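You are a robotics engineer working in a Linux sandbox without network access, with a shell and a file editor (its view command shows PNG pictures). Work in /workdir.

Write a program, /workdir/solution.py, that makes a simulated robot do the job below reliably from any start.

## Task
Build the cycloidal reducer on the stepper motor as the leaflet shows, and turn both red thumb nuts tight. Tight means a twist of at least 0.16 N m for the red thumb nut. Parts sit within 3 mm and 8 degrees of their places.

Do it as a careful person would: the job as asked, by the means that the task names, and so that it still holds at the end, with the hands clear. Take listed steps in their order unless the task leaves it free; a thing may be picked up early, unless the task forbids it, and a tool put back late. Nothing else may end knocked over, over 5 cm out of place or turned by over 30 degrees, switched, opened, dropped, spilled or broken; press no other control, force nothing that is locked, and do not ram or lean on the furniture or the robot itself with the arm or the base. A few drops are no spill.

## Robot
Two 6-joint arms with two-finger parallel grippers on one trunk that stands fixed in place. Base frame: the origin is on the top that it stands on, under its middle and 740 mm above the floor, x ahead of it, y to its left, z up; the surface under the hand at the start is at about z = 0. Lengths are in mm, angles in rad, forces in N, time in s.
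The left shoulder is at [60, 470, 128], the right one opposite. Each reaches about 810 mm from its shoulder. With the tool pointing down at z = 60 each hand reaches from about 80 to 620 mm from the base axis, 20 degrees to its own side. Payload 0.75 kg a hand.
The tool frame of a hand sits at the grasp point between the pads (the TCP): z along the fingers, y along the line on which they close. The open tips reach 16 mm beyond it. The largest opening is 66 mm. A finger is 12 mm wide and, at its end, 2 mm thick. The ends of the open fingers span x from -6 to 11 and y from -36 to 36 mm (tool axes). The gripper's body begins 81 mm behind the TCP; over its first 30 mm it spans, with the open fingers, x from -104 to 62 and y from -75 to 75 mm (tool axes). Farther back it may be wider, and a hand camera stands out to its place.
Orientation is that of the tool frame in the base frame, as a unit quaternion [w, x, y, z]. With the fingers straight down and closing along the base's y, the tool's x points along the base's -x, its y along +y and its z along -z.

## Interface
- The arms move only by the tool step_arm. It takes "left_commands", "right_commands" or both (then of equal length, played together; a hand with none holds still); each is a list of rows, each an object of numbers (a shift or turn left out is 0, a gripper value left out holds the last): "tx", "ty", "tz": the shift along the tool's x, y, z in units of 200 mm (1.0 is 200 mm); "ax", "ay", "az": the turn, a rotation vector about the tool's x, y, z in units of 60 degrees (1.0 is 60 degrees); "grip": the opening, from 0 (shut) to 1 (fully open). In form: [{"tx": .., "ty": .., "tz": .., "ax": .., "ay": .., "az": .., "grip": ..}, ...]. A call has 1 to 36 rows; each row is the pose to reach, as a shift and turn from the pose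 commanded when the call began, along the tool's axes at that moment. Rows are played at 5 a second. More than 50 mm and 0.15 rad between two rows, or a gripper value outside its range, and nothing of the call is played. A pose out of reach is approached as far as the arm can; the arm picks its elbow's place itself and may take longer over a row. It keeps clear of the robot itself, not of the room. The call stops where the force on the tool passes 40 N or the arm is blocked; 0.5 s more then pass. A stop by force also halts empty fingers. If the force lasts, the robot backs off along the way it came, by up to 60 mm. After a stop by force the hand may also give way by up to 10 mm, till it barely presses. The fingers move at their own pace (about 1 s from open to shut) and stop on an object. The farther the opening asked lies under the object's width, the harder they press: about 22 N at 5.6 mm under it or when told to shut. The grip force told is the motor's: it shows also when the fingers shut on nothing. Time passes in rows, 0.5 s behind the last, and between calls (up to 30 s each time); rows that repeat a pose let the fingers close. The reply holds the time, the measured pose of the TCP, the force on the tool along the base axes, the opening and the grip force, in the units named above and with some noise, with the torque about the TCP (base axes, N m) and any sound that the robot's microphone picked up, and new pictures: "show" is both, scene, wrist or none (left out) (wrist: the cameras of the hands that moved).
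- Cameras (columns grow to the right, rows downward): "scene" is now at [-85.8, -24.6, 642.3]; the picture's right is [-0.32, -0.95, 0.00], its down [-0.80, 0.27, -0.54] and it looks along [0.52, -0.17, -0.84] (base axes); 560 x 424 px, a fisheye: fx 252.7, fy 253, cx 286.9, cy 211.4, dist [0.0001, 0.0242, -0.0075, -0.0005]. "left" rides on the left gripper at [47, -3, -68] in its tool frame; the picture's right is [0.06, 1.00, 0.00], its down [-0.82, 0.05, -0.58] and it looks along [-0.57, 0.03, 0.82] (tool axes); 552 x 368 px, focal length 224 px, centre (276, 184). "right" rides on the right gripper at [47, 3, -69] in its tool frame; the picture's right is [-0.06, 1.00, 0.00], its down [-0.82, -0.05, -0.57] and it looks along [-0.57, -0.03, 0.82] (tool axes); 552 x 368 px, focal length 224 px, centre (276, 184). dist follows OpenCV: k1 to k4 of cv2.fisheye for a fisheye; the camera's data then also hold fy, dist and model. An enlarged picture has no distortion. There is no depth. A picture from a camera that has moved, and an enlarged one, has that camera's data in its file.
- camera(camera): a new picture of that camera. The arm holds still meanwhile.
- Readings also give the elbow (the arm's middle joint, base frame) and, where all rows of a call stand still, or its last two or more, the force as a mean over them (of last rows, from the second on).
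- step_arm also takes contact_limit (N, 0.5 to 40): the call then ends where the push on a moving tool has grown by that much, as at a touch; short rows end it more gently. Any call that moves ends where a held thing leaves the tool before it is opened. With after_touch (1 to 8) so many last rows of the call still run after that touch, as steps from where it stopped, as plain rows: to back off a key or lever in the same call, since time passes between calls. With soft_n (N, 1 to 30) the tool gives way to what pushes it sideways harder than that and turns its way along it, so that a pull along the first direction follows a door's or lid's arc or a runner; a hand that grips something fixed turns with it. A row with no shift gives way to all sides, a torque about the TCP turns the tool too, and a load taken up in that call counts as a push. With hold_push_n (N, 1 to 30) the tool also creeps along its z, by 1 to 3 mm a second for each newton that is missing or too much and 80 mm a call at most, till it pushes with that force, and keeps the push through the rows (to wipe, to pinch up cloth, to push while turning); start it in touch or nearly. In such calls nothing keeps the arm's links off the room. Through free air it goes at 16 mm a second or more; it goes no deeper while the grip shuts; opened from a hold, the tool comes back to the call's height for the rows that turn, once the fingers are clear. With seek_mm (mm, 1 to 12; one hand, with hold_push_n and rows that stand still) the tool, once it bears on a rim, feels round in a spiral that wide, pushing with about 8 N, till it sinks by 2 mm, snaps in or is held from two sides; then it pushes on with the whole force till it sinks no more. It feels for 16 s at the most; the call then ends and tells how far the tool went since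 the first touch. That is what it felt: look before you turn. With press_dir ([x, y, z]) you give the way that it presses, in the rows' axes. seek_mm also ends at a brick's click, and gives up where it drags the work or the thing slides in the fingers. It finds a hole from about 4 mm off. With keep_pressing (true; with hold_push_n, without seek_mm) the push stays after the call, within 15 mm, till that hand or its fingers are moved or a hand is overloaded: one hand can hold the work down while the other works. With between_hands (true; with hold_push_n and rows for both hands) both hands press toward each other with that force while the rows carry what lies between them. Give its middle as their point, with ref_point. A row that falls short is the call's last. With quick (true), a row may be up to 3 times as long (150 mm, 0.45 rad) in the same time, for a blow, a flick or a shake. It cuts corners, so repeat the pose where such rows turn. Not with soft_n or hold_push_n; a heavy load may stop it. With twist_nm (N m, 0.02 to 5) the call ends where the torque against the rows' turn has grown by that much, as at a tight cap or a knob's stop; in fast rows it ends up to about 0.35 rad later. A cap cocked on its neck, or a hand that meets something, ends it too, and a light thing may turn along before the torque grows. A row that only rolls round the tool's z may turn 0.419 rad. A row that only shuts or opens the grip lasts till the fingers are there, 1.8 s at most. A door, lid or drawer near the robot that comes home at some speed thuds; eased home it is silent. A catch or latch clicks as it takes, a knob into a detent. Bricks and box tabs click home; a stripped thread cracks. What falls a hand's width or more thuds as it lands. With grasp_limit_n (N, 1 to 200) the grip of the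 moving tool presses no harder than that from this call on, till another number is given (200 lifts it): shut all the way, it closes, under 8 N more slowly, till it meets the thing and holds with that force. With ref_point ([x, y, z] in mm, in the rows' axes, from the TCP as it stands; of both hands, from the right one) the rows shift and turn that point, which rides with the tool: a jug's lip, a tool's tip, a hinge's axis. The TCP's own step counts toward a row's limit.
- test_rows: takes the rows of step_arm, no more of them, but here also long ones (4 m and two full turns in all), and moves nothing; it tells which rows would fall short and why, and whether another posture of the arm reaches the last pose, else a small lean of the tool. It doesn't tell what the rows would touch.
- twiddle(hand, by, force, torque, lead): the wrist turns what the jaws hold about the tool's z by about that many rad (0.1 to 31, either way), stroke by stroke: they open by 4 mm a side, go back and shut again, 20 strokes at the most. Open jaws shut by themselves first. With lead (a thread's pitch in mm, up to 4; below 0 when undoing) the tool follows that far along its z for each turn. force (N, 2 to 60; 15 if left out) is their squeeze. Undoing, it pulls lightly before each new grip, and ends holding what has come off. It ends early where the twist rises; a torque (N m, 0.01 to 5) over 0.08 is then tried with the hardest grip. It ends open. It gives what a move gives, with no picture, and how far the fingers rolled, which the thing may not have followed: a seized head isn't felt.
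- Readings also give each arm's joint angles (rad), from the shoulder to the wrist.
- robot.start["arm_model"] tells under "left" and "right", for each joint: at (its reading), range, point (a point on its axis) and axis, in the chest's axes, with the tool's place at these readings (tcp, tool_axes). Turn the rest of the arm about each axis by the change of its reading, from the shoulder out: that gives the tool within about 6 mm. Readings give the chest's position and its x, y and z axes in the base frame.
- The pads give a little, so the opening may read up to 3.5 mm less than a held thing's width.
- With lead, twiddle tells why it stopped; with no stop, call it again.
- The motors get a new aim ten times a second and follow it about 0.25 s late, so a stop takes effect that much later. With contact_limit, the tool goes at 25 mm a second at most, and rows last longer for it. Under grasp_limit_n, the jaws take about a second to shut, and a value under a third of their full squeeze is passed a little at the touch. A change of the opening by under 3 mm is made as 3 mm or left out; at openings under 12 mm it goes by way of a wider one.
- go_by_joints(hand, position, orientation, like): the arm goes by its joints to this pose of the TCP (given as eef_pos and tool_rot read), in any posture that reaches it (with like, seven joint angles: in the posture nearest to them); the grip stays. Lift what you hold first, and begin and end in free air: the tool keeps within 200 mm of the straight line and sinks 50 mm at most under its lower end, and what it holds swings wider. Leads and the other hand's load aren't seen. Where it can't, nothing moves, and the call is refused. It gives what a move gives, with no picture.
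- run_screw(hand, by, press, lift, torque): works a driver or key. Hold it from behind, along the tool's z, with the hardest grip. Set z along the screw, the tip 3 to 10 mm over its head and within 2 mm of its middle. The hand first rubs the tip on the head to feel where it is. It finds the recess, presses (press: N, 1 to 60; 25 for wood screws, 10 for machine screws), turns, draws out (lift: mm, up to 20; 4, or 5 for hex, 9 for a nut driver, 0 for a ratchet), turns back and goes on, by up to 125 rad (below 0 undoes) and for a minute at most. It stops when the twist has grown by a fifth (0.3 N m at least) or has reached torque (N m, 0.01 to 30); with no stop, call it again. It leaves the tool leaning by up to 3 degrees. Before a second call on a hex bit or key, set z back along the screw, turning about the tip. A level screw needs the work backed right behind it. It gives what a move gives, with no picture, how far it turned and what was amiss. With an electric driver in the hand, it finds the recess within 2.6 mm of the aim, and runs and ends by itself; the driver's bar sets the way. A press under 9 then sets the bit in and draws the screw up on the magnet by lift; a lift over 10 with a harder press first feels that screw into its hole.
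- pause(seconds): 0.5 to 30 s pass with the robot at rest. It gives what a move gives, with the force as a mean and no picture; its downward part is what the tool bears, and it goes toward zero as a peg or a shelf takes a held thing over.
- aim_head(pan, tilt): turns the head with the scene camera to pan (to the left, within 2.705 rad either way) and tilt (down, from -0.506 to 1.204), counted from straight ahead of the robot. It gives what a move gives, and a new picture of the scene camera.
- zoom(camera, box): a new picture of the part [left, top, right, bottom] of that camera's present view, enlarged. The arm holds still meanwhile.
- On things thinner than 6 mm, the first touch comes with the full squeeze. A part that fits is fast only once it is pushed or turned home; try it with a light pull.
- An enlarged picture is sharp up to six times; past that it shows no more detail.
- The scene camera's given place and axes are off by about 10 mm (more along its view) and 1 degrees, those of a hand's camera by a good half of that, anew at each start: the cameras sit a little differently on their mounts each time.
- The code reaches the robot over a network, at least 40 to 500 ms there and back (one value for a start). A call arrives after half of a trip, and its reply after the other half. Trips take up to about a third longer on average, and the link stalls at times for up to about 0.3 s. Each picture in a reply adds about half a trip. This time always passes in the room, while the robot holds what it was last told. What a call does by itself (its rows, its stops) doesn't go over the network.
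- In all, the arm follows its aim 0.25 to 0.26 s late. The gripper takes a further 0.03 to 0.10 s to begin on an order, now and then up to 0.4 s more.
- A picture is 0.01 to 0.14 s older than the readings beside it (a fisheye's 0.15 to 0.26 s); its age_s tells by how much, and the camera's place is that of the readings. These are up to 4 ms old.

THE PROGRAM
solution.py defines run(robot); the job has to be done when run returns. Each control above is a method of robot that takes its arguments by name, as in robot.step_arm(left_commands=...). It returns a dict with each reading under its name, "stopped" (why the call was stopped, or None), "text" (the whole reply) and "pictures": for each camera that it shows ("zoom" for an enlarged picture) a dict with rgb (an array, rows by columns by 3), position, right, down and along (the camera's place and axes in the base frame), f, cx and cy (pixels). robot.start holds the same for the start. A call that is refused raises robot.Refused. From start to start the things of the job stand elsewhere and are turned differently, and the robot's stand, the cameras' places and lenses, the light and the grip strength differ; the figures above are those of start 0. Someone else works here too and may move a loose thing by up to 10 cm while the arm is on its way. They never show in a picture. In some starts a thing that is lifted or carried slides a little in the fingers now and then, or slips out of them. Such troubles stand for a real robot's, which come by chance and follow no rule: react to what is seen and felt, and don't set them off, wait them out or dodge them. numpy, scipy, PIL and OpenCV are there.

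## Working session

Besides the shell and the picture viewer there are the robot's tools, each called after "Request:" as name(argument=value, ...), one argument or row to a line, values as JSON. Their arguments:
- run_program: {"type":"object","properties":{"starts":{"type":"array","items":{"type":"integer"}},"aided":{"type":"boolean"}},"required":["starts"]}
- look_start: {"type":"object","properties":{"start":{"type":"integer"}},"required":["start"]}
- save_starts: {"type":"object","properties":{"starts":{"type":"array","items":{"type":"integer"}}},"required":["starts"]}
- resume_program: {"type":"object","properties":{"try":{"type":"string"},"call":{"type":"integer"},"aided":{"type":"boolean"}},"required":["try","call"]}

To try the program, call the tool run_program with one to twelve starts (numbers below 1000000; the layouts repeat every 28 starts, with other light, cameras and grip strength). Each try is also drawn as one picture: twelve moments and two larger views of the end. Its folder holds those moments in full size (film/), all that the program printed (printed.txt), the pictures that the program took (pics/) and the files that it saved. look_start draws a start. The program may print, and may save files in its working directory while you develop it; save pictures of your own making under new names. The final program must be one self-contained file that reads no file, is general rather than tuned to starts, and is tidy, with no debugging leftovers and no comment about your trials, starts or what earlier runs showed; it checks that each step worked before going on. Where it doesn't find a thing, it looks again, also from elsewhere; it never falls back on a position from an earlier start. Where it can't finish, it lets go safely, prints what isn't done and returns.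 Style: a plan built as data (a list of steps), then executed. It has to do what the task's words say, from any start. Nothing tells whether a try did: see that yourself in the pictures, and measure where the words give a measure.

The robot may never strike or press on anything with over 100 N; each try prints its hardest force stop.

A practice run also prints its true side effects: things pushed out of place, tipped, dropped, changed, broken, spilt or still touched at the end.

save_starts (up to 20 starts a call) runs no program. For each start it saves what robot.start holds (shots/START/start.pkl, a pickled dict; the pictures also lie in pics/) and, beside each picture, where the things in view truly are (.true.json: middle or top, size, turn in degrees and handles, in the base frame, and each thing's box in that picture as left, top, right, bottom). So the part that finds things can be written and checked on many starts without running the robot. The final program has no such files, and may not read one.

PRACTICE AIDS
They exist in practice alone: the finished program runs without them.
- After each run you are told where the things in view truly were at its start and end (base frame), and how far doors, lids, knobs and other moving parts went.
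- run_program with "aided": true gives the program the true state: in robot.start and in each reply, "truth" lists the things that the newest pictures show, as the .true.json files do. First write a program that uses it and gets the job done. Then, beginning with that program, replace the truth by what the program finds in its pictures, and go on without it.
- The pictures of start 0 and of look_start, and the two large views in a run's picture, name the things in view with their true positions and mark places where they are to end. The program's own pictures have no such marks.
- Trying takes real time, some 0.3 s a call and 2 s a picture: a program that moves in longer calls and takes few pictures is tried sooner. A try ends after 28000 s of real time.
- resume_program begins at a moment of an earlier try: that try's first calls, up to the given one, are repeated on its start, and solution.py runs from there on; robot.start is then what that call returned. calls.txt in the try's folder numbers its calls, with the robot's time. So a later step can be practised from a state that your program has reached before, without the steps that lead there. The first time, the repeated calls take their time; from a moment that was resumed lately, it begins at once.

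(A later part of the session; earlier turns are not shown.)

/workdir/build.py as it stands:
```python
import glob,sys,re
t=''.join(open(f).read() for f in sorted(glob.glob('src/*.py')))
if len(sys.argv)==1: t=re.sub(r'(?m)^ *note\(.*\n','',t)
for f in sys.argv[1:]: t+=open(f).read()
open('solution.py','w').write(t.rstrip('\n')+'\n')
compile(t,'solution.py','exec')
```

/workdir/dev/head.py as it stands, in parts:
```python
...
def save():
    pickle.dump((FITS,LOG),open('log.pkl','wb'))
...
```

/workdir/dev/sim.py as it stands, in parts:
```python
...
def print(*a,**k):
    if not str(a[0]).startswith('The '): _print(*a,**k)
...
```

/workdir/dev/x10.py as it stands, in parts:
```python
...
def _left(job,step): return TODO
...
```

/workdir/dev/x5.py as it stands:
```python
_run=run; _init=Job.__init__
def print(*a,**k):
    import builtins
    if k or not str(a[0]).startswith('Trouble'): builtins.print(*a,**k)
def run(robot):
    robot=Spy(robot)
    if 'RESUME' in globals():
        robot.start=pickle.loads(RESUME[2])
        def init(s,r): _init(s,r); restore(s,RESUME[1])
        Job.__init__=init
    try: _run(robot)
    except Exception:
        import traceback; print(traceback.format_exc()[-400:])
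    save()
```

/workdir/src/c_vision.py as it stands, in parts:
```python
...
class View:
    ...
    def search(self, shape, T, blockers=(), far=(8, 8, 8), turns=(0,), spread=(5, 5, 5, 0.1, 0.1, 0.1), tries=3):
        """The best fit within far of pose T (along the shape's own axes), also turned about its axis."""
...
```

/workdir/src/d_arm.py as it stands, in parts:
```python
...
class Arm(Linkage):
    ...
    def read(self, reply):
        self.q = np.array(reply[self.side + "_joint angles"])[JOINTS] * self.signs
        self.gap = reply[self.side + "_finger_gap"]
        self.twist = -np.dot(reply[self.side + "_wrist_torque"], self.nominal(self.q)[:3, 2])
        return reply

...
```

View /workdir/pics/m.png

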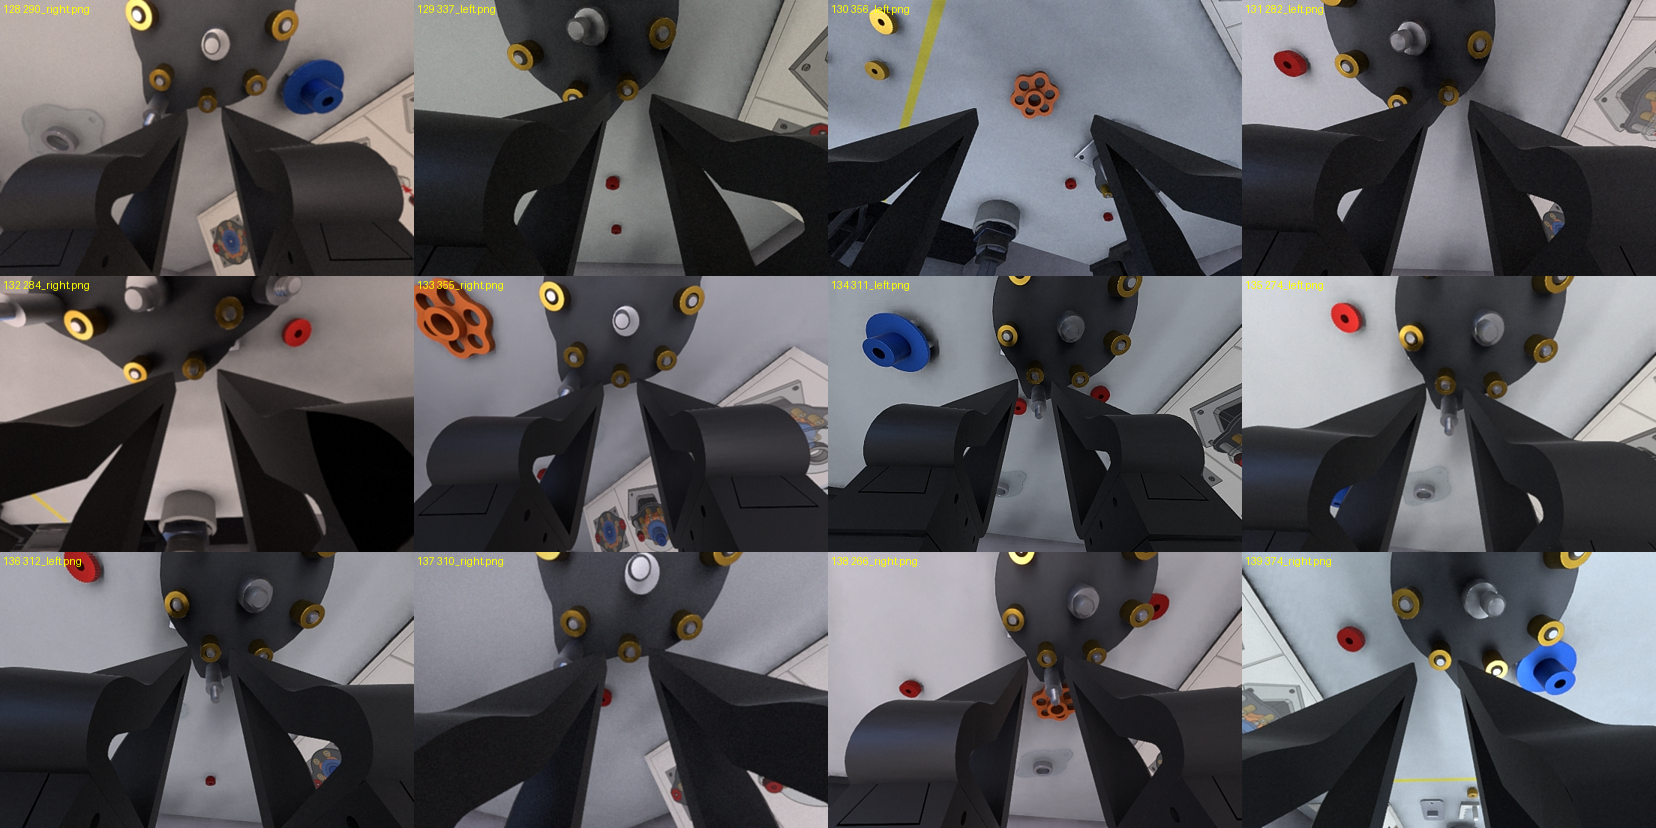

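```bash
cd /workdir; cat > dev/seven2.py <<'E'
import sys,glob,os,cv2,numpy as np
from PIL import Image,ImageDraw
ims=[]
for s in sys.argv[2:]:
    f='/workdir/runs/%s_start%s'%(sys.argv[1],s)
    h=sorted(glob.glob(f+'/pics/*_left.png')+glob.glob(f+'/pics/*_right.png'),key=lambda s:int(os.path.basename(s).split('_')[0]))
    def brass(p):
        v=cv2.cvtColor(cv2.imread(p),cv2.COLOR_BGR2HSV).astype(int); m=((v[...,0]>=15)&(v[...,0]<=27)&(v[...,1]>90)&(v[...,2]>50)).astype(np.uint8)
        st=cv2.connectedComponentsWithStats(m)[2][1:]; return ((st[:,4]>120)&(st[:,2]<70)&(st[:,3]<70)).sum()
    h=h[len(h)*2//5:]; o=np.array([brass(p) for p in h])
    for j in np.argsort(-o,kind='stable')[:6:2]:
        im=Image.open(h[j]).convert('RGB').resize((483,322)); ImageDraw.Draw(im).text((3,3),s+' '+os.path.basename(h[j]),fill=(255,255,0)); ims.append(im)
o=Image.new('RGB',(483*3,322*((len(ims)+2)//3)))
for i,m in enumerate(ims): o.paste(m,(i%3*483,i//3*322))
o.save('/workdir/pics/m.png')
E
python3 dev/seven2.py 050 128 130 132 137 139
```

```text
(no output)
```

View /workdir/pics/m.png

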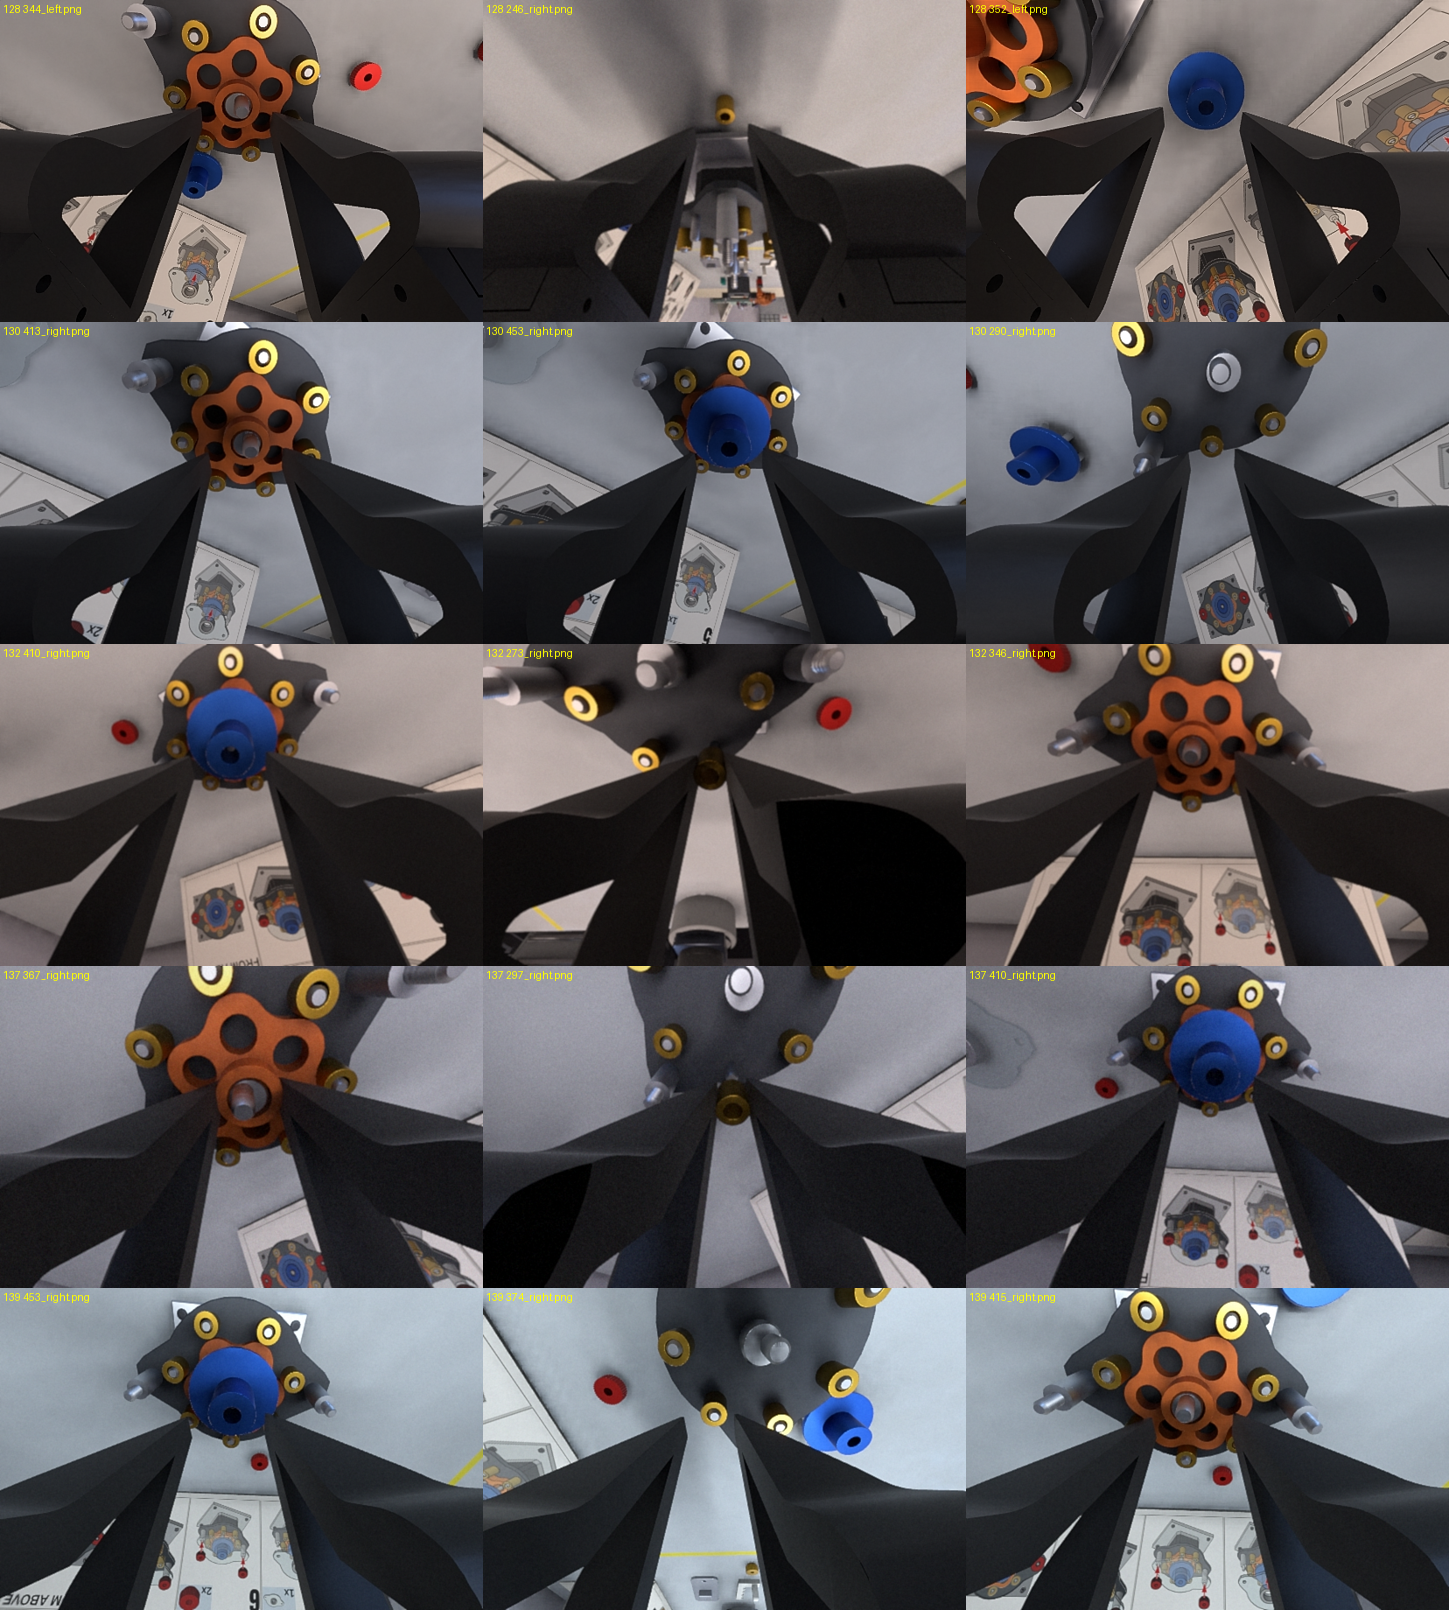

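```bash
cd /workdir; python3 build.py dev/head.py dev/x5.py
```

```text
(no output)
```

Request:
run_program(
  starts=[134,129,138,42,43,44,46,47,48,49],
  aided=true,
)

```text
start 134: the program ran to its end; ended at 1565 s after 904 calls; force stops 0; side effects: none; picture: runs/051_start134/film.png
truly, at the start (base frame, mm): roller middle [302.0, 198.0, 8.0], turned 165.0 degrees; roller middle [362.0, 130.0, 8.0], turned 163.0 degrees; roller middle [307.0, 275.0, 8.0], turned 79.0 degrees; roller middle [273.0, 159.0, 8.0], turned 71.0 degrees; lobed disc middle [379.0, 195.0, 10.0], turned 177.0 degrees; output flange middle [143.0, -50.0, 24.0], turned -21.0 degrees; cover middle [285.0, -300.0, 8.0], turned 58.0 degrees; red thumb nut middle [272.0, -93.0, 7.0], turned 126.0 degrees; red thumb nut middle [365.0, -45.0, 7.0], turned -71.0 degrees; leaflet middle [556.0, 45.0, 133.0], turned -92.0 degrees; brass thumb nut middle [265.0, 375.0, 7.0], turned 90.0 degrees; brass thumb nut middle [205.0, 375.0, 7.0], turned 90.0 degrees; toothed rack middle [270.0, 476.0, 16.0], turned 86.0 degrees; cover plate middle [355.0, 475.0, 9.0], turned -2.0 degrees
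truly, at the end (base frame, mm): roller middle [318.0, 21.0, 68.0], turned -120.0 degrees; roller middle [271.0, -17.0, 68.0], turned 148.0 degrees; roller middle [245.0, 36.0, 68.0], turned 37.0 degrees; roller middle [303.0, 50.0, 68.0], turned 156.0 degrees; roller middle [304.0, -10.0, 68.0], turned 22.0 degrees; roller middle [246.0, 3.0, 68.0], turned -100.0 degrees; lobed disc middle [283.0, 20.0, 70.0], turned -120.0 degrees; output flange middle [280.0, 20.0, 87.0], turned 0.0 degrees; cover middle [280.0, 21.0, 94.0], turned 89.0 degrees; red thumb nut middle [280.0, -36.0, 97.0], turned -137.0 degrees; red thumb nut middle [280.0, 76.0, 97.0], turned 102.0 degrees; toothed rack middle [270.0, 476.0, 16.0], turned 86.0 degrees; brass thumb nut middle [265.0, 375.0, 7.0], turned 90.0 degrees; brass thumb nut middle [205.0, 375.0, 7.0], turned 90.0 degrees; cover plate middle [355.0, 475.0, 9.0], turned -2.0 degrees; toothed rack middle [194.0, 475.0, 16.0], turned -87.0 degrees
The left hand has tightened a nut with 0.22 N m.
The right hand has tightened a nut with 0.23 N m.
The reducer is built, and both nuts are tight.

start 129: the program ran to its end; ended at 1477 s after 770 calls; force stops 0; side effects: none; picture: runs/051_start129/film.png
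truly, at the start (base frame, mm): roller middle [339.0, 64.0, 8.0], turned 140.0 degrees; lobed disc middle [162.0, 214.0, 10.0], turned 92.0 degrees; output flange middle [170.0, -126.0, 24.0], turned -10.0 degrees; cover middle [161.0, 71.0, 8.0], turned 178.0 degrees; red thumb nut middle [315.0, -344.0, 7.0], turned -6.0 degrees; red thumb nut middle [300.0, -187.0, 7.0], turned 101.0 degrees; leaflet middle [513.0, 82.0, 133.0], turned -81.0 degrees; brass thumb nut middle [265.0, 375.0, 7.0], turned 90.0 degrees; brass thumb nut middle [205.0, 375.0, 7.0], turned 90.0 degrees; cover plate middle [355.0, 475.0, 9.0], turned -2.0 degrees; toothed rack middle [271.0, 475.0, 16.0], turned 86.0 degrees; toothed rack middle [195.0, 474.0, 16.0], turned -87.0 degrees; leaflet middle [544.0, 640.0, 133.0], turned -90.0 degrees
truly, at the end (base frame, mm): roller middle [246.0, 36.0, 68.0], turned 9.0 degrees; roller middle [318.0, 20.0, 68.0], turned -99.0 degrees; roller middle [272.0, -17.0, 68.0], turned 115.0 degrees; roller middle [304.0, -10.0, 68.0], turned -70.0 degrees; roller middle [246.0, 4.0, 68.0], turned -142.0 degrees; roller middle [304.0, 50.0, 68.0], turned -71.0 degrees; roller middle [271.0, 57.0, 68.0], turned 66.0 degrees; lobed disc middle [283.0, 20.0, 70.0], turned 118.0 degrees; output flange middle [280.0, 20.0, 87.0], turned 60.0 degrees; cover middle [280.0, 20.0, 94.0], turned -90.0 degrees; red thumb nut middle [280.0, 76.0, 97.0], turned -2.0 degrees; red thumb nut middle [280.0, -36.0, 97.0], turned -138.0 degrees; toothed rack middle [271.0, 475.0, 16.0], turned 86.0 degrees; brass thumb nut middle [265.0, 375.0, 7.0], turned 90.0 degrees; cover plate middle [355.0, 475.0, 9.0], turned -2.0 degrees; brass thumb nut middle [205.0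, 375.0, 7.0], turned 90.0 degrees
The left hand has tightened a nut with 0.28 N m.
The right hand has tightened a nut with 0.26 N m.
The reducer is built, and both nuts are tight.

start 138: the program ran to its end; ended at 1374 s after 757 calls; force stops 0; side effects: none; picture: runs/051_start138/film.png
truly, at the start (base frame, mm): roller middle [218.0, 179.0, 8.0], turned -128.0 degrees; roller middle [355.0, 143.0, 8.0], turned -5.0 degrees; roller middle [385.0, -128.0, 8.0], turned 73.0 degrees; lobed disc middle [310.0, -112.0, 10.0], turned -150.0 degrees; output flange middle [153.0, -213.0, 24.0], turned -162.0 degrees; cover middle [328.0, -276.0, 8.0], turned -128.0 degrees; red thumb nut middle [122.0, -124.0, 7.0], turned -81.0 degrees; red thumb nut middle [366.0, 21.0, 7.0], turned -55.0 degrees; leaflet middle [552.0, -1.0, 133.0], turned -86.0 degrees; brass thumb nut middle [265.0, 375.0, 7.0], turned 90.0 degrees; brass thumb nut middle [205.0, 375.0, 7.0], turned 90.0 degrees
truly, at the end (base frame, mm): roller middle [303.0, -10.0, 68.0], turned 160.0 degrees; roller middle [271.0, 57.0, 68.0], turned -74.0 degrees; roller middle [304.0, 50.0, 68.0], turned -67.0 degrees; roller middle [245.0, 4.0, 68.0], turned -139.0 degrees; roller middle [245.0, 36.0, 68.0], turned 174.0 degrees; roller middle [318.0, 20.0, 68.0], turned -50.0 degrees; roller middle [271.0, -17.0, 68.0], turned -38.0 degrees; lobed disc middle [283.0, 20.0, 70.0], turned 120.0 degrees; output flange middle [280.0, 20.0, 87.0], turned 60.0 degrees; cover middle [280.0, 20.0, 94.0], turned -91.0 degrees; red thumb nut middle [280.0, -36.0, 97.0], turned 2.0 degrees; red thumb nut middle [280.0, 76.0, 97.0], turned -31.0 degrees; brass thumb nut middle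 [265.0, 375.0, 7.0], turned 90.0 degrees; toothed rack middle [271.0, 475.0, 16.0], turned 86.0 degrees; brass thumb nut middle [205.0, 375.0, 7.0], turned 90.0 degrees; cover plate middle [355.0, 475.0, 9.0], turned -2.0 degrees
The left hand has tightened a nut with 0.27 N m.
The right hand has tightened a nut with 0.26 N m.
The reducer is built, and both nuts are tight.

start 42: the program ran to its end; ended at 1316 s after 753 calls; force stops 0; side effects: none; picture: runs/051_start42/film.png
truly, at the start (base frame, mm): roller middle [292.0, -94.0, 8.0], turned -142.0 degrees; roller middle [282.0, 108.0, 8.0], turned 14.0 degrees; roller middle [264.0, 332.0, 8.0], turned -122.0 degrees; roller middle [389.0, 126.0, 8.0], turned 168.0 degrees; roller middle [241.0, 148.0, 8.0], turned 7.0 degrees; lobed disc middle [366.0, 204.0, 10.0], turned 20.0 degrees; output flange middle [158.0, 147.0, 24.0], turned -140.0 degrees; cover middle [140.0, -63.0, 8.0], turned -123.0 degrees; red thumb nut middle [416.0, 48.0, 7.0], turned 17.0 degrees; red thumb nut middle [388.0, -59.0, 7.0], turned -82.0 degrees; brass thumb nut middle [315.0, 375.0, 7.0], turned 90.0 degrees; brass thumb nut middle [255.0, 375.0, 7.0], turned 90.0 degrees; toothed rack middle [321.0, 475.0, 16.0], turned 86.0 degrees; toothed rack middle [245.0, 474.0, 16.0], turned -87.0 degrees; cover plate middle [405.0, 475.0, 9.0], turned -2.0 degrees; leaflet middle [574.0, 82.0, 133.0], turned -90.0 degrees
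truly, at the end (base frame, mm): roller middle [353.0, -10.0, 68.0], turned 111.0 degrees; roller middle [322.0, -17.0, 68.0], turned -11.0 degrees; roller middle [296.0, 37.0, 68.0], turned 96.0 degrees; roller middle [353.0, 50.0, 68.0], turned -149.0 degrees; roller middle [368.0, 20.0, 68.0], turned 70.0 degrees; roller middle [322.0, 57.0, 68.0], turned 66.0 degrees; lobed disc middle [334.0, 20.0, 70.0], turned 0.0 degrees; output flange middle [330.0, 20.0, 87.0], turned -180.0 degrees; cover middle [329.0, 20.0, 94.0], turned 90.0 degrees; red thumb nut middle [330.0, 76.0, 97.0], turned -41.0 degrees; red thumb nut middle [330.0, -36.0, 97.0], turned -81.0 degrees; brass thumb nut middle [255.0, 375.0, 7.0], turned 90.0 degrees; toothed rack middle [321.0, 475.0, 16.0], turned 86.0 degrees; brass thumb nut middle [315.0, 375.0, 7.0], turned 90.0 degrees; toothed rack middle [245.0, 474.0, 16.0], turned -87.0 degrees; cover plate middle [405.0, 475.0, 9.0], turned -2.0 degrees
The left hand has tightened a nut with 0.28 N m.
The right hand has tightened a nut with 0.27 N m.
The reducer is built, and both nuts are tight.

start 43: the program ran to its end; ended at 1341 s after 788 calls; force stops 0; side effects: none; picture: runs/051_start43/film.png
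truly, at the start (base frame, mm): roller middle [256.0, -199.0, 8.0], turned 150.0 degrees; roller middle [439.0, 159.0, 8.0], turned 45.0 degrees; roller middle [406.0, 137.0, 8.0], turned -70.0 degrees; roller middle [421.0, 72.0, 8.0], turned 167.0 degrees; lobed disc middle [281.0, 131.0, 10.0], turned -156.0 degrees; output flange middle [172.0, -292.0, 24.0], turned 82.0 degrees; cover middle [377.0, -122.0, 8.0], turned -175.0 degrees; red thumb nut middle [457.0, 3.0, 7.0], turned 32.0 degrees; red thumb nut middle [250.0, -101.0, 7.0], turned -84.0 degrees; leaflet middle [613.0, 29.0, 133.0], turned -91.0 degrees; brass thumb nut middle [315.0, 375.0, 7.0], turned 90.0 degrees; brass thumb nut middle [255.0, 375.0, 7.0], turned 90.0 degrees; toothed rack middle [321.0, 475.0, 16.0], turned 86.0 degrees; cover plate middle [405.0, 475.0, 9.0], turned -2.0 degrees
truly, at the end (base frame, mm): roller middle [296.0, 36.0, 68.0], turned -104.0 degrees; roller middle [321.0, 57.0, 68.0], turned 44.0 degrees; roller middle [354.0, 50.0, 68.0], turned -23.0 degrees; roller middle [368.0, 20.0, 68.0], turned 98.0 degrees; roller middle [353.0, -10.0, 68.0], turned 59.0 degrees; lobed disc middle [333.0, 20.0, 70.0], turned -60.0 degrees; output flange middle [330.0, 20.0, 87.0], turned -119.0 degrees; cover middle [330.0, 20.0, 94.0], turned 90.0 degrees; red thumb nut middle [330.0, 76.0, 97.0], turned -76.0 degrees; red thumb nut middle [330.0, -36.0, 97.0], turned 68.0 degrees; brass thumb nut middle [315.0, 375.0, 7.0], turned 90.0 degrees; toothed rack middle [321.0, 475.0, 16.0], turned 86.0 degrees; brass thumb nut middle [255.0, 375.0, 7.0], turned 90.0 degrees; toothed rack middle [245.0, 474.0, 16.0], turned -87.0 degrees; cover plate middle [405.0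, 475.0, 9.0], turned -2.0 degrees; leaflet middle [594.0, 640.0, 133.0], turned -90.0 degrees
The left hand has tightened a nut with 0.26 N m.
The right hand has tightened a nut with 0.27 N m.
The reducer is built, and both nuts are tight.

start 44: the program ran to its end; ended at 1303 s after 762 calls; force stops 0; side effects: none; picture: runs/051_start44/film.png
truly, at the start (base frame, mm): roller middle [287.0, 221.0, 8.0], turned -7.0 degrees; roller middle [281.0, 122.0, 8.0], turned -177.0 degrees; roller middle [348.0, -114.0, 8.0], turned 167.0 degrees; roller middle [317.0, 89.0, 8.0], turned -84.0 degrees; lobed disc middle [44.0, 109.0, 10.0], turned 31.0 degrees; output flange middle [386.0, 0.0, 24.0], turned -19.0 degrees; cover middle [218.0, -249.0, 8.0], turned -109.0 degrees; red thumb nut middle [211.0, 53.0, 7.0], turned -166.0 degrees; red thumb nut middle [129.0, 113.0, 7.0], turned -161.0 degrees; leaflet middle [562.0, -71.0, 133.0], turned -87.0 degrees; brass thumb nut middle [265.0, 325.0, 7.0], turned 90.0 degrees; brass thumb nut middle [205.0, 325.0, 7.0], turned 90.0 degrees; toothed rack middle [270.0, 426.0, 16.0], turned 86.0 degrees; cover plate middle [355.0, 425.0, 9.0], turned -2.0 degrees
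truly, at the end (base frame, mm): roller middle [303.0, -60.0, 68.0], turned 124.0 degrees; roller middle [318.0, -30.0, 68.0], turned 112.0 degrees; roller middle [246.0, -47.0, 68.0], turned -129.0 degrees; roller middle [272.0, 7.0, 68.0], turned -42.0 degrees; roller middle [271.0, -67.0, 68.0], turned 95.0 degrees; roller middle [246.0, -13.0, 68.0], turned 10.0 degrees; roller middle [304.0, 0.0, 68.0], turned -100.0 degrees; lobed disc middle [284.0, -30.0, 70.0], turned 60.0 degrees; output flange middle [280.0, -30.0, 87.0], turned -121.0 degrees; cover middle [280.0, -30.0, 94.0], turned 91.0 degrees; red thumb nut middle [280.0, -86.0, 97.0], turned 107.0 degrees; red thumb nut middle [280.0, 26.0, 97.0], turned -124.0 degrees; toothed rack middle [270.0, 426.0, 16.0], turned 86.0 degrees; cover plate middle [355.0, 425.0, 9.0], turned -2.0 degrees; brass thumb nut middle [265.0, 325.0, 7.0], turned 90.0 degrees; toothed rack middle [194.0, 425.0, 16.0], turned -87.0 degrees
The right hand has tightened a nut with 0.27 N m.
The left hand has tightened a nut with 0.33 N m.
The reducer is built, and both nuts are tight.

start 46: the program ran to its end; ended at 1253 s after 778 calls; force stops 0; side effects: none; picture: runs/051_start46/film.png
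truly, at the start (base frame, mm): roller middle [396.0, 29.0, 8.0], turned 165.0 degrees; roller middle [346.0, 120.0, 8.0], turned -1.0 degrees; roller middle [220.0, 233.0, 8.0], turned 4.0 degrees; roller middle [313.0, 29.0, 8.0], turned -151.0 degrees; roller middle [214.0, -157.0, 8.0], turned 5.0 degrees; lobed disc middle [206.0, 107.0, 10.0], turned 109.0 degrees; output flange middle [219.0, -234.0, 24.0], turned -71.0 degrees; cover middle [343.0, -285.0, 8.0], turned -60.0 degrees; red thumb nut middle [140.0, -220.0, 7.0], turned 114.0 degrees; red thumb nut middle [180.0, -66.0, 7.0], turned 137.0 degrees; leaflet middle [556.0, -138.0, 133.0], turned -94.0 degrees; brass thumb nut middle [265.0, 275.0, 7.0], turned 90.0 degrees; brass thumb nut middle [205.0, 275.0, 7.0], turned 90.0 degrees; toothed rack middle [271.0, 375.0, 16.0], turned 86.0 degrees; cover plate middle [355.0, 375.0, 9.0], turned -2.0 degrees
truly, at the end (base frame, mm): roller middle [318.0, -80.0, 68.0], turned 33.0 degrees; roller middle [246.0, -63.0, 68.0], turned 54.0 degrees; roller middle [271.0, -43.0, 68.0], turned 125.0 degrees; roller middle [246.0, -96.0, 68.0], turned -40.0 degrees; roller middle [303.0, -110.0, 68.0], turned 54.0 degrees; roller middle [272.0, -117.0, 68.0], turned 55.0 degrees; roller middle [304.0, -50.0, 68.0], turned 50.0 degrees; lobed disc middle [283.0, -80.0, 70.0], turned -119.0 degrees; output flange middle [280.0, -80.0, 87.0], turned -120.0 degrees; cover middle [280.0, -80.0, 94.0], turned -91.0 degrees; red thumb nut middle [280.0, -136.0, 97.0], turned 178.0 degrees; red thumb nut middle [280.0, -24.0, 97.0], turned 133.0 degrees; toothed rack middle [271.0, 375.0, 16.0], turned 86.0 degrees; toothed rack middle [195.0, 374.0, 16.0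], turned -87.0 degrees; cover plate middle [355.0, 375.0, 9.0], turned -2.0 degrees; brass thumb nut middle [265.0, 275.0, 7.0], turned 90.0 degrees
The right hand has tightened a nut with 0.31 N m.
The right hand has tightened a nut with 0.29 N m.
The reducer is built, and both nuts are tight.

start 47: the program ran to its end; ended at 1459 s after 862 calls; force stops 0; side effects: none; picture: runs/051_start47/film.png
truly, at the start (base frame, mm): roller middle [253.0, 216.0, 8.0], turned -149.0 degrees; roller middle [32.0, 225.0, 8.0], turned 83.0 degrees; roller middle [82.0, 202.0, 8.0], turned -35.0 degrees; roller middle [253.0, 173.0, 8.0], turned -151.0 degrees; lobed disc middle [346.0, 197.0, 10.0], turned 22.0 degrees; output flange middle [366.0, -75.0, 24.0], turned 163.0 degrees; cover middle [57.0, -297.0, 8.0], turned -37.0 degrees; red thumb nut middle [239.0, -191.0, 7.0], turned -37.0 degrees; red thumb nut middle [156.0, -16.0, 7.0], turned -17.0 degrees; brass thumb nut middle [265.0, 375.0, 7.0], turned 90.0 degrees; brass thumb nut middle [205.0, 375.0, 7.0], turned 90.0 degrees; toothed rack middle [271.0, 475.0, 16.0], turned 86.0 degrees; cover plate middle [355.0, 475.0, 9.0], turned -2.0 degrees; toothed rack middle [195.0, 474.0, 16.0], turned -87.0 degrees
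truly, at the end (base frame, mm): roller middle [318.0, 20.0, 68.0], turned -110.0 degrees; roller middle [271.0, -17.0, 68.0], turned 129.0 degrees; roller middle [304.0, 50.0, 68.0], turned -113.0 degrees; roller middle [304.0, -10.0, 68.0], turned -125.0 degrees; roller middle [272.0, 57.0, 68.0], turned 100.0 degrees; roller middle [245.0, 4.0, 68.0], turned 80.0 degrees; roller middle [246.0, 37.0, 68.0], turned -54.0 degrees; lobed disc middle [283.0, 19.0, 70.0], turned 61.0 degrees; output flange middle [280.0, 20.0, 87.0], turned 180.0 degrees; cover middle [280.0, 20.0, 94.0], turned 90.0 degrees; red thumb nut middle [280.0, -36.0, 97.0], turned 87.0 degrees; red thumb nut middle [280.0, 76.0, 97.0], turned 150.0 degrees; toothed rack middle [271.0, 475.0, 16.0], turned 86.0 degrees; brass thumb nut middle [265.0, 375.0, 7.0], turned 90.0 degrees; brass thumb nut middle [205.0, 375.0, 7.0], turned 90.0 degrees; cover plate middle [355.0, 475.0, 9.0], turned -2.0 degrees
The left hand has tightened a nut with 0.26 N m.
The right hand has tightened a nut with 0.25 N m.
The reducer is built, and both nuts are tight.

start 48: the program ran to its end; ended at 1432 s after 802 calls; force stops 0; side effects: none; picture: runs/051_start48/film.png
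truly, at the start (base frame, mm): roller middle [240.0, -34.0, 8.0], turned -31.0 degrees; roller middle [405.0, 209.0, 8.0], turned -103.0 degrees; roller middle [360.0, 277.0, 8.0], turned 122.0 degrees; roller middle [252.0, -223.0, 8.0], turned 111.0 degrees; roller middle [237.0, 3.0, 8.0], turned 171.0 degrees; lobed disc middle [386.0, 107.0, 10.0], turned 12.0 degrees; output flange middle [181.0, -372.0, 24.0], turned -164.0 degrees; cover middle [351.0, -313.0, 8.0], turned -86.0 degrees; red thumb nut middle [298.0, -132.0, 7.0], turned 29.0 degrees; red thumb nut middle [180.0, -85.0, 7.0], turned 162.0 degrees; leaflet middle [600.0, -12.0, 133.0], turned -86.0 degrees; brass thumb nut middle [315.0, 325.0, 7.0], turned 90.0 degrees; brass thumb nut middle [255.0, 325.0, 7.0], turned 90.0 degrees; toothed rack middle [320.0, 426.0, 16.0], turned 86.0 degrees; cover plate middle [405.0, 425.0, 9.0], turned -2.0 degrees
truly, at the end (base frame, mm): roller middle [321.0, -67.0, 68.0], turned -81.0 degrees; roller middle [353.0, 0.0, 68.0], turned 21.0 degrees; roller middle [353.0, -60.0, 68.0], turned -119.0 degrees; roller middle [296.0, -13.0, 68.0], turned -37.0 degrees; roller middle [321.0, 8.0, 68.0], turned 38.0 degrees; roller middle [368.0, -30.0, 68.0], turned 80.0 degrees; roller middle [296.0, -46.0, 68.0], turned -68.0 degrees; lobed disc middle [334.0, -30.0, 70.0], turned 120.0 degrees; output flange middle [330.0, -30.0, 87.0], turned 0.0 degrees; cover middle [330.0, -30.0, 94.0], turned -90.0 degrees; red thumb nut middle [330.0, 26.0, 97.0], turned -77.0 degrees; red thumb nut middle [330.0, -86.0, 97.0], turned -120.0 degrees; toothed rack middle [320.0, 426.0, 16.0], turned 86.0 degrees; toothed rack middle [244.0, 425.0, 16.0],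 turned -87.0 degrees; brass thumb nut middle [315.0, 325.0, 7.0], turned 90.0 degrees; brass thumb nut middle [255.0, 325.0, 7.0], turned 90.0 degrees
The right hand has tightened a nut with 0.25 N m.
The left hand has tightened a nut with 0.26 N m.
The reducer is built, and both nuts are tight.

start 49: the program ran to its end; ended at 1192 s after 741 calls; force stops 0; side effects: none; picture: runs/051_start49/film.png
truly, at the start (base frame, mm): roller middle [436.0, -122.0, 8.0], turned 118.0 degrees; roller middle [431.0, 62.0, 8.0], turned 157.0 degrees; roller middle [287.0, 27.0, 8.0], turned -36.0 degrees; roller middle [378.0, 217.0, 8.0], turned 92.0 degrees; lobed disc middle [218.0, -190.0, 10.0], turned 22.0 degrees; output flange middle [230.0, -65.0, 24.0], turned 54.0 degrees; cover middle [369.0, -240.0, 8.0], turned -61.0 degrees; red thumb nut middle [95.0, -247.0, 7.0], turned 168.0 degrees; red thumb nut middle [386.0, -353.0, 7.0], turned -23.0 degrees; leaflet middle [590.0, -197.0, 133.0], turned -88.0 degrees; brass thumb nut middle [315.0, 275.0, 7.0], turned 90.0 degrees; brass thumb nut middle [255.0, 275.0, 7.0], turned 90.0 degrees; toothed rack middle [321.0, 375.0, 16.0], turned 86.0 degrees; toothed rack middle [245.0, 374.0, 16.0], turned -87.0 degrees; cover plate middle [405.0, 375.0, 9.0], turned -2.0 degrees
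truly, at the end (base frame, mm): roller middle [368.0, -80.0, 68.0], turned -51.0 degrees; roller middle [295.0, -64.0, 68.0], turned -138.0 degrees; roller middle [322.0, -42.0, 68.0], turned -122.0 degrees; roller middle [354.0, -50.0, 68.0], turned -38.0 degrees; roller middle [295.0, -97.0, 68.0], turned 53.0 degrees; roller middle [321.0, -117.0, 68.0], turned -147.0 degrees; roller middle [354.0, -110.0, 68.0], turned -53.0 degrees; lobed disc middle [333.0, -80.0, 70.0], turned -60.0 degrees; output flange middle [331.0, -80.0, 87.0], turned 121.0 degrees; cover middle [331.0, -81.0, 94.0], turned 90.0 degrees; red thumb nut middle [330.0, -136.0, 97.0], turned -70.0 degrees; red thumb nut middle [330.0, -24.0, 97.0], turned 35.0 degrees; toothed rack middle [245.0, 374.0, 16.0], turned -87.0 degrees; toothed rack middle [321.0, 375.0, 16.0], turned 86.0 degrees; cover plate middle [405.0, 375.0, 9.0], turned -2.0 degrees; brass thumb nut middle [255.0, 275.0, 7.0], turned 90.0 degrees
The right hand has tightened a nut with 0.30 N m.
The right hand has tightened a nut with 0.27 N m.
The reducer is built, and both nuts are tight.
```

```bash
cd /workdir; cp dev/final_v4.py solution.py; cat dev/x5.py; for f in runs/051_start*; do echo == $f; grep -E "TROUBLE|CRASH|STOPPED|nudge|found" $f/log.txt | cut -c1-160; done
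```

```text
_run=run; _init=Job.__init__
def print(*a,**k):
    import builtins
    if k or not str(a[0]).startswith('Trouble'): builtins.print(*a,**k)
def run(robot):
    robot=Spy(robot)
    if 'RESUME' in globals():
        robot.start=pickle.loads(RESUME[2])
        def init(s,r): _init(s,r); restore(s,RESUME[1])
        Job.__init__=init
    try: _run(robot)
    except Exception:
        import traceback; print(traceback.format_exc()[-400:])
    save()
== runs/051_start129
[61] TROUBLE the roller is not where it was
[70] r found roller [ 146.24 -194.86    6.52] slant 1 F [0.6 0.3 2.5] gap 65.9
== runs/051_start134
[44] l found roller [ 28.77 114.87   3.36] slant 89 F [ 1.9 -9.2  1.5] gap 65.9
[48] TROUBLE the roller does not lie as it seemed to
[58] l found roller [ 89.66 145.77   8.36] slant 1 F [ 0.7 -1.   3.1] gap 65.9
== runs/051_start138
== runs/051_start42
[344] step_arm STOPPED: stopped in row 5 (left hand): the held thing left the tool; the commanded pose is now the measured one
[344] TROUBLE the left arm was stopped on its way
[355] l found cover [194.23   0.83   8.13] slant 1 F [-3.6 10.3 -2.5] gap 65.7
== runs/051_start43
[387] TROUBLE the red thumb nut is not where it was
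[395] r found red thumb nut [252.6  -49.28   5.93] slant 1 F [-4.5 -9.2 -2. ] gap 66.1
== runs/051_start44
[323] step_arm STOPPED: stopped in row 4 (right hand): the held thing left the tool; the commanded pose is now the measured one
[323] TROUBLE the right arm was stopped on its way
[334] r found cover [ 213.39 -259.18    7.53] slant 1 F [0.6 1.2 3.1] gap 65.8
[337] TROUBLE the cover is not where it was
[346] r found cover [ 142.8  -299.27    7.3 ] slant 1 F [0.6 0.1 3.1] gap 65.8
== runs/051_start46
== runs/051_start47
[645] TROUBLE the right hand does not settle round the nut
== runs/051_start48
== runs/051_start49
```

```bash
cd /workdir; awk '$1>440 && $4!="step_arm" {printf "%s:%s(%d) ", $1,$4,$2}' runs/050_start134/calls.txt | fold -w 200; echo; grep -E "round|tight|check|regrip" runs/051_start134/log.txt | tail -60 | cut -c1-150
```

```text
449:camera(680) 450:zoom(680) 453:camera(690) 454:zoom(691) 456:camera(693) 457:zoom(693) 670:camera(1105) 671:zoom(1105) 673:camera(1107) 674:zoom(1108) 676:camera(1112) 677:zoom(1112) 678:zoom(1113)
 680:camera(1117) 681:zoom(1118) 683:camera(1119) 804:camera(1292) 805:zoom(1293) 807:camera(1295) 808:zoom(1295) 810:camera(1299) 811:zoom(1300) 812:zoom(1300) 814:camera(1304) 815:zoom(1305) 817:cam
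era(1306) 940:camera(1482) 941:zoom(1482) 943:camera(1484) 944:zoom(1485) 948:camera(1496) 949:zoom(1497) 951:camera(1498) 1189:camera(1939) 1190:zoom(1939) 
[486] l regrip [-0.05 -0.22  0.39] F [-1.4  1.   1.6] gap 30.0
[500] l regrip [ 0.31 -0.44  0.35] F [-2.2  3.3  0.5] gap 30.0
[514] l regrip [ 1.1  -0.45  0.32] F [-1.3  2.   1.4] gap 30.0
[528] l regrip [ 0.34  0.93 -0.7 ] F [-1.8  3.1  0.4] gap 30.0
[542] l regrip [ 0.01 -0.33 -0.17] F [-1.8  2.7  1.8] gap 30.0
[550] l regrip [-0.48 -0.7   0.48] F [-0.6  2.   1.1] gap 30.0
[559] l regrip [ 0.5  -0.41  0.46] F [-0.4  1.2  2.2] gap 30.0
[568] l regrip [ 0.28  0.94 -0.45] F [-1.5  2.2  2.3] gap 30.0
[577] l regrip [-0.02  0.4  -1.33] F [-2.9  4.8 -0.9] gap 30.3
[583] l round 0.21317521132393016 F [ 1.5 -2.8 -6.4] gap 20.4
[586] l regrip [-0.37  0.59 -1.31] F [-3.4  6.7 -1.1] gap 30.3
[595] l regrip [ 1.59 -0.12  1.01] F [-0.5  0.1  1.6] gap 30.3
[596] l regrip [ 0.79  0.86 -0.76] F [-0.1  2.9  1.1] gap 30.3
[605] l regrip [ 0.24 -0.79  1.82] F [-0.1  0.   1.4] gap 30.3
[606] l regrip [-0.8   0.19 -1.31] F [-1.9  4.3  0.6] gap 30.3
[607] l regrip [-0.09  1.1  -1.32] F [ 3.6 -3.4 -1. ] gap 30.3
[616] l regrip [ 1.08 -0.98  0.3 ] F [-1.2  3.6  0.1] gap 30.3
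[622] l round 0.22186548439754453 F [-1.4  2.2  0.1] gap 20.7
[625] l regrip [ 0.29 -0.03  0.15] F [-1.8  3.7  1.1] gap 30.0
[634] l regrip [0.02 0.02 0.14] F [-1.1  1.5  3.3] gap 30.0
[643] l regrip [-0.43  0.14 -0.75] F [-1.3  3.   1.5] gap 30.3
[652] l regrip [0.05 0.07 0.46] F [-0.9  3.2  1.8] gap 30.3
[658] l round 0.22213014075807902 F [-0.2 -0.4  4.4] gap 21.1
[658] l tight 0.22213014075807902 F [-0.2 -0.4  4.4] gap 21.1
[662] l check 0.95 217 f398 d [0.24 0.23 0.82] [0.22 0.11 0.  ] sd [0.1  0.1  0.21] 
[667] r check 0.93 213 f399 d [-0.08  0.1   1.76] [-0.11 -0.39  0.01] sd [0.12 0.08 0.21] 
[669] r check 0.93 214 f223 d [-0.62 -0.17  1.07] [-0.27 -0.21 -0.  ] sd [0.18 0.1  0.27] 
[672] r regrip [-0.16  0.66  1.86] F [-1.6  0.   1.7] gap 30.0
[673] r regrip [0.53 0.57 1.86] F [-0.1  1.   3.1] gap 30.0
[674] r regrip [-0.01 -0.03 -2.12] F [-1.5 -3.4  1.9] gap 30.0
[675] r regrip [-0.33  0.31  0.3 ] F [ 3.8  8.5 -1.1] gap 30.0
[689] r regrip [0.23 0.42 0.58] F [-2.2 -4.   0.9] gap 30.0
[703] r regrip [ 0.19 -0.62 -3.26] F [-3.9 -8.3 -0.2] gap 30.0
[704] r regrip [-0.92  0.25 -2.3 ] F [ 2.8  6.9 -1.4] gap 30.0
[705] r regrip [0.75 0.69 1.08] F [ 5.   8.7 -0.6] gap 30.0
[719] r regrip [-0.11 -0.06  0.41] F [-2.2 -5.2 -0.4] gap 30.0
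[733] r regrip [-0.27 -0.1  -0.16] F [-1.9 -4.3  0.6] gap 30.0
[756] r regrip [-0.32 -0.47 -0.55] F [-3.4 -6.6 -0.8] gap 30.0
[784] r regrip [-0.55 -0.93 -0.63] F [-4.6 -9.  -1.2] gap 30.0
[789] r regrip [-0.22  0.18  2.59] F [0.5 1.2 3.2] gap 30.3
[790] r regrip [-0.32 -0.02 -0.31] F [-2.9 -3.7  1.4] gap 30.3
[799] r regrip [-0.21  0.32  1.33] F [-1.6 -2.9  1.4] gap 30.3
[808] r regrip [0.44 1.01 1.32] F [0.3 0.2 3. ] gap 30.0
[809] r regrip [-0.22  0.19 -0.6 ] F [ 0.1 -2.6  1.9] gap 30.0
[818] r regrip [0.01 0.38 0.74] F [-1.5 -3.8  0.6] gap 30.7
[824] r round 0.2298651251851476 F [-3.3 -9.3  0.6] gap 21.5
[827] r regrip [ 0.25  0.81 -0.32] F [-0.9 -1.7  1.4] gap 30.3
[836] r regrip [-0.21  0.19 -1.17] F [-2.5 -2.8  2. ] gap 30.3
[845] r regrip [ 1.27 -0.57  0.29] F [ 0.6 -1.3  3.8] gap 30.0
[854] r regrip [-0.21  0.38 -1.09] F [-2.9 -4.4  0.1] gap 30.3
[860] r round 0.22068567648771462 F [ 5.1  8.9 -2.9] gap 21.5
[863] r regrip [-0.35 -0.34 -1.08] F [-3.8 -7.3 -0.5] gap 30.3
[872] r regrip [-0.1   0.54 -0.61] F [-2.  -4.8  1.2] gap 30.3
[881] r regrip [-0.28 -0.75 -2.04] F [-4.4 -8.2 -1.4] gap 30.3
[882] r regrip [-0.17 -0.5  -1.75] F [ 2.2  3.7 -2.4] gap 30.3
[883] r regrip [-0.18 -0.53 -0.18] F [ 0.3  1.  -3.8] gap 30.3
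[892] r regrip [ 0.24  0.33 -0.31] F [-2.8 -5.4 -0.3] gap 30.0
[898] r round 0.22556556838628983 F [-2.2 -5.1  0.5] gap 21.1
[898] r tight 0.2298651251851476 F [-2.2 -5.1  0.5] gap 21.1
[902] r check 0.96 219 f380 d [0.19 0.12 0.04] [-0.29  0.06  0.  ] sd [0.09 0.1  0.19] 
```

```bash
cd /workdir; grep -E "^\[(6[2-4][0-9])\]" runs/051_start47/log.txt | cut -c1-150;  grep -E "^\[([34][0-9])\]" runs/051_start134/log.txt | cut -c1-220
```

```text
[622] r motor 0.83 123 f223 d [-0.74  0.3  -0.5 ] [-0.    0.16 -0.03] sd [0.06 0.1  0.2 ] T:l61/0 T:o180/0
[622] r check 0.94 212 f223 d [-0.02 -0.21  2.06] [-0.44 -0.15 -0.  ] sd [0.11 0.1  0.22] 
[624] r motor 0.79 103 f223 d [-0.53  0.4  -0.23] [0.09 0.17 0.01] sd [0.06 0.1  0.2 ] T:l61/0 T:o180/0
[624] r check 0.95 214 f223 d [-0.02 -0.17  2.53] [-0.38 -0.22 -0.  ] sd [0.11 0.09 0.18] 
[627] r regrip [ 0.63  0.66 -0.55] F [-2.1 -4.8  0.3] gap 30.0
[629] r stroke 0.07 -2.05 left 5.92 [ 1.6  -0.22  0.16] F [-4.1 -9.1 -1.2] gap 19.9
[630] r stroke 0.05 -1.34 left 5.80 [ 1.16 -0.98 -0.7 ] F [2.  4.7 5.2] gap 19.9
[631] r stroke 0.11 -0.65 left 5.69 [ 0.51 -1.06 -0.58] F [-0.2 -0.4  4.4] gap 19.9
[632] r stroke 0.10 0.06 left 5.58 [-0.17 -0.86 -0.46] F [-3.5 -9.1 -0.1] gap 19.9
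[633] r stroke 0.12 0.75 left 5.47 [-1.14 -0.69 -0.34] F [-2.2 -7.6 -1.8] gap 19.9
[634] r stroke 0.09 1.46 left 5.36 [-0.57 -0.13 -1.22] F [ 0.9 -1.3  1.9] gap 19.9
[635] r stroke 0.09 2.16 left 5.25 [-0.55  0.76 -1.12] F [1.7 1.8 1.8] gap 19.9
[636] r stroke 0.08 2.75 left 5.15 [ 0.36  1.14 -1.05] F [2.4 2.8 1.5] gap 19.9
[641] r regrip [0.42 1.15 3.14] F [0.4 1.1 3.2] gap 30.0
[642] r regrip [0.   0.79 2.17] F [0.  0.6 2.6] gap 30.0
[643] r regrip [0.24 1.26 1.28] F [0.4 1.4 3.1] gap 30.0
[644] r regrip [ 0.58  0.45 -2.74] F [-1.4 -3.1  0.8] gap 30.0
[645] r regrip [-0.61 -0.95 -3.59] F [ 0.4  0.8 -4. ] gap 30.0
[645] TROUBLE the right hand does not settle round the nut
[44] l madeout 0.71 105 f1341 d [-0.  0.  0.] [ 0. -0.  0.] sd [1.64 1.83 0.02] 
[44] l found roller [ 28.77 114.87   3.36] slant 89 F [ 1.9 -9.2  1.5] gap 65.9
[44] world cov(285,-300,8/0) lob(379,195,10/0) out(143,-50,24/0) red(272,-93,7/0) red(365,-45,7/0) rol(23,124,8/0) rol(175,274,8/0) rol(220,-99,8/0) rol(273,159,8/0) rol(302,198,8/0) rol(307,275,8/0) rol(362,130,8/0)
[44] l relay roller [ 28.19 122.85] 1.6423 -0.3 [192.   0.] 1.57 F [ 1.9 -9.2  1.5] gap 65.9
[48] l fallen 0.07 10 f1341 d [ 6.09  1.7  -8.49] [7.15 2.03 0.53] sd [0.15 2.87 0.25] 
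[48] TROUBLE the roller does not lie as it seemed to
```

```bash
cd /workdir; python3 - <<'E'
import glob,re,numpy as np
zs=[]
for f in sorted(glob.glob('runs/0[345]*/log.txt')):
    L=open(f).read().split('\n')
    for i,l in enumerate(L):
        if ' tight ' in l:
            tw=float(l.split(' tight ')[1].split()[0]); out=[]
            for m in L[i+1:i+8]:
                if 'CHECKPOINT' in m or 'TROUBLE' in m: 
                    if 'TROUBLE' in m: out.append(m[:70])
                    break
                if ' check ' in m: out.append(float(re.search(r'd \[([^\]]*)\]',m).group(1).split()[2]))
            zs.append((out[0] if out and isinstance(out[0],float) else np.nan,tw,f[5:-8],out))
z=np.array([a[0] for a in zs]); print(len(z),np.nanpercentile(z,[0,1,5,25,50,75,95,99,100]).round(2))
for a in zs:
    if a[0]>0.6 or len(a[3])!=1 or a[1]<0.19: print(a)
E
```

```text
130 [-1.74 -1.63 -1.01 -0.39 -0.06  0.2   0.62  0.77  0.82]
(0.62, 0.263298727484365, '033_start36', [0.62])
(0.65, 0.32107825988564703, '036_start63', [0.65])
(0.78, 0.22014486374006736, '037_start91', [0.78])
(0.7, 0.29054905382054724, '039_start113', [0.7])
(0.75, 0.2656231301558712, '039_start114', [0.75])
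(0.68, 0.2387430225290044, '039_start94', [0.68])
(0.61, 0.2705256319442772, '042_start45', [0.61])
(0.62, 0.2566544492353775, '047_start127', [0.62])
(0.82, 0.22213014075807902, '051_start134', [0.82])
```

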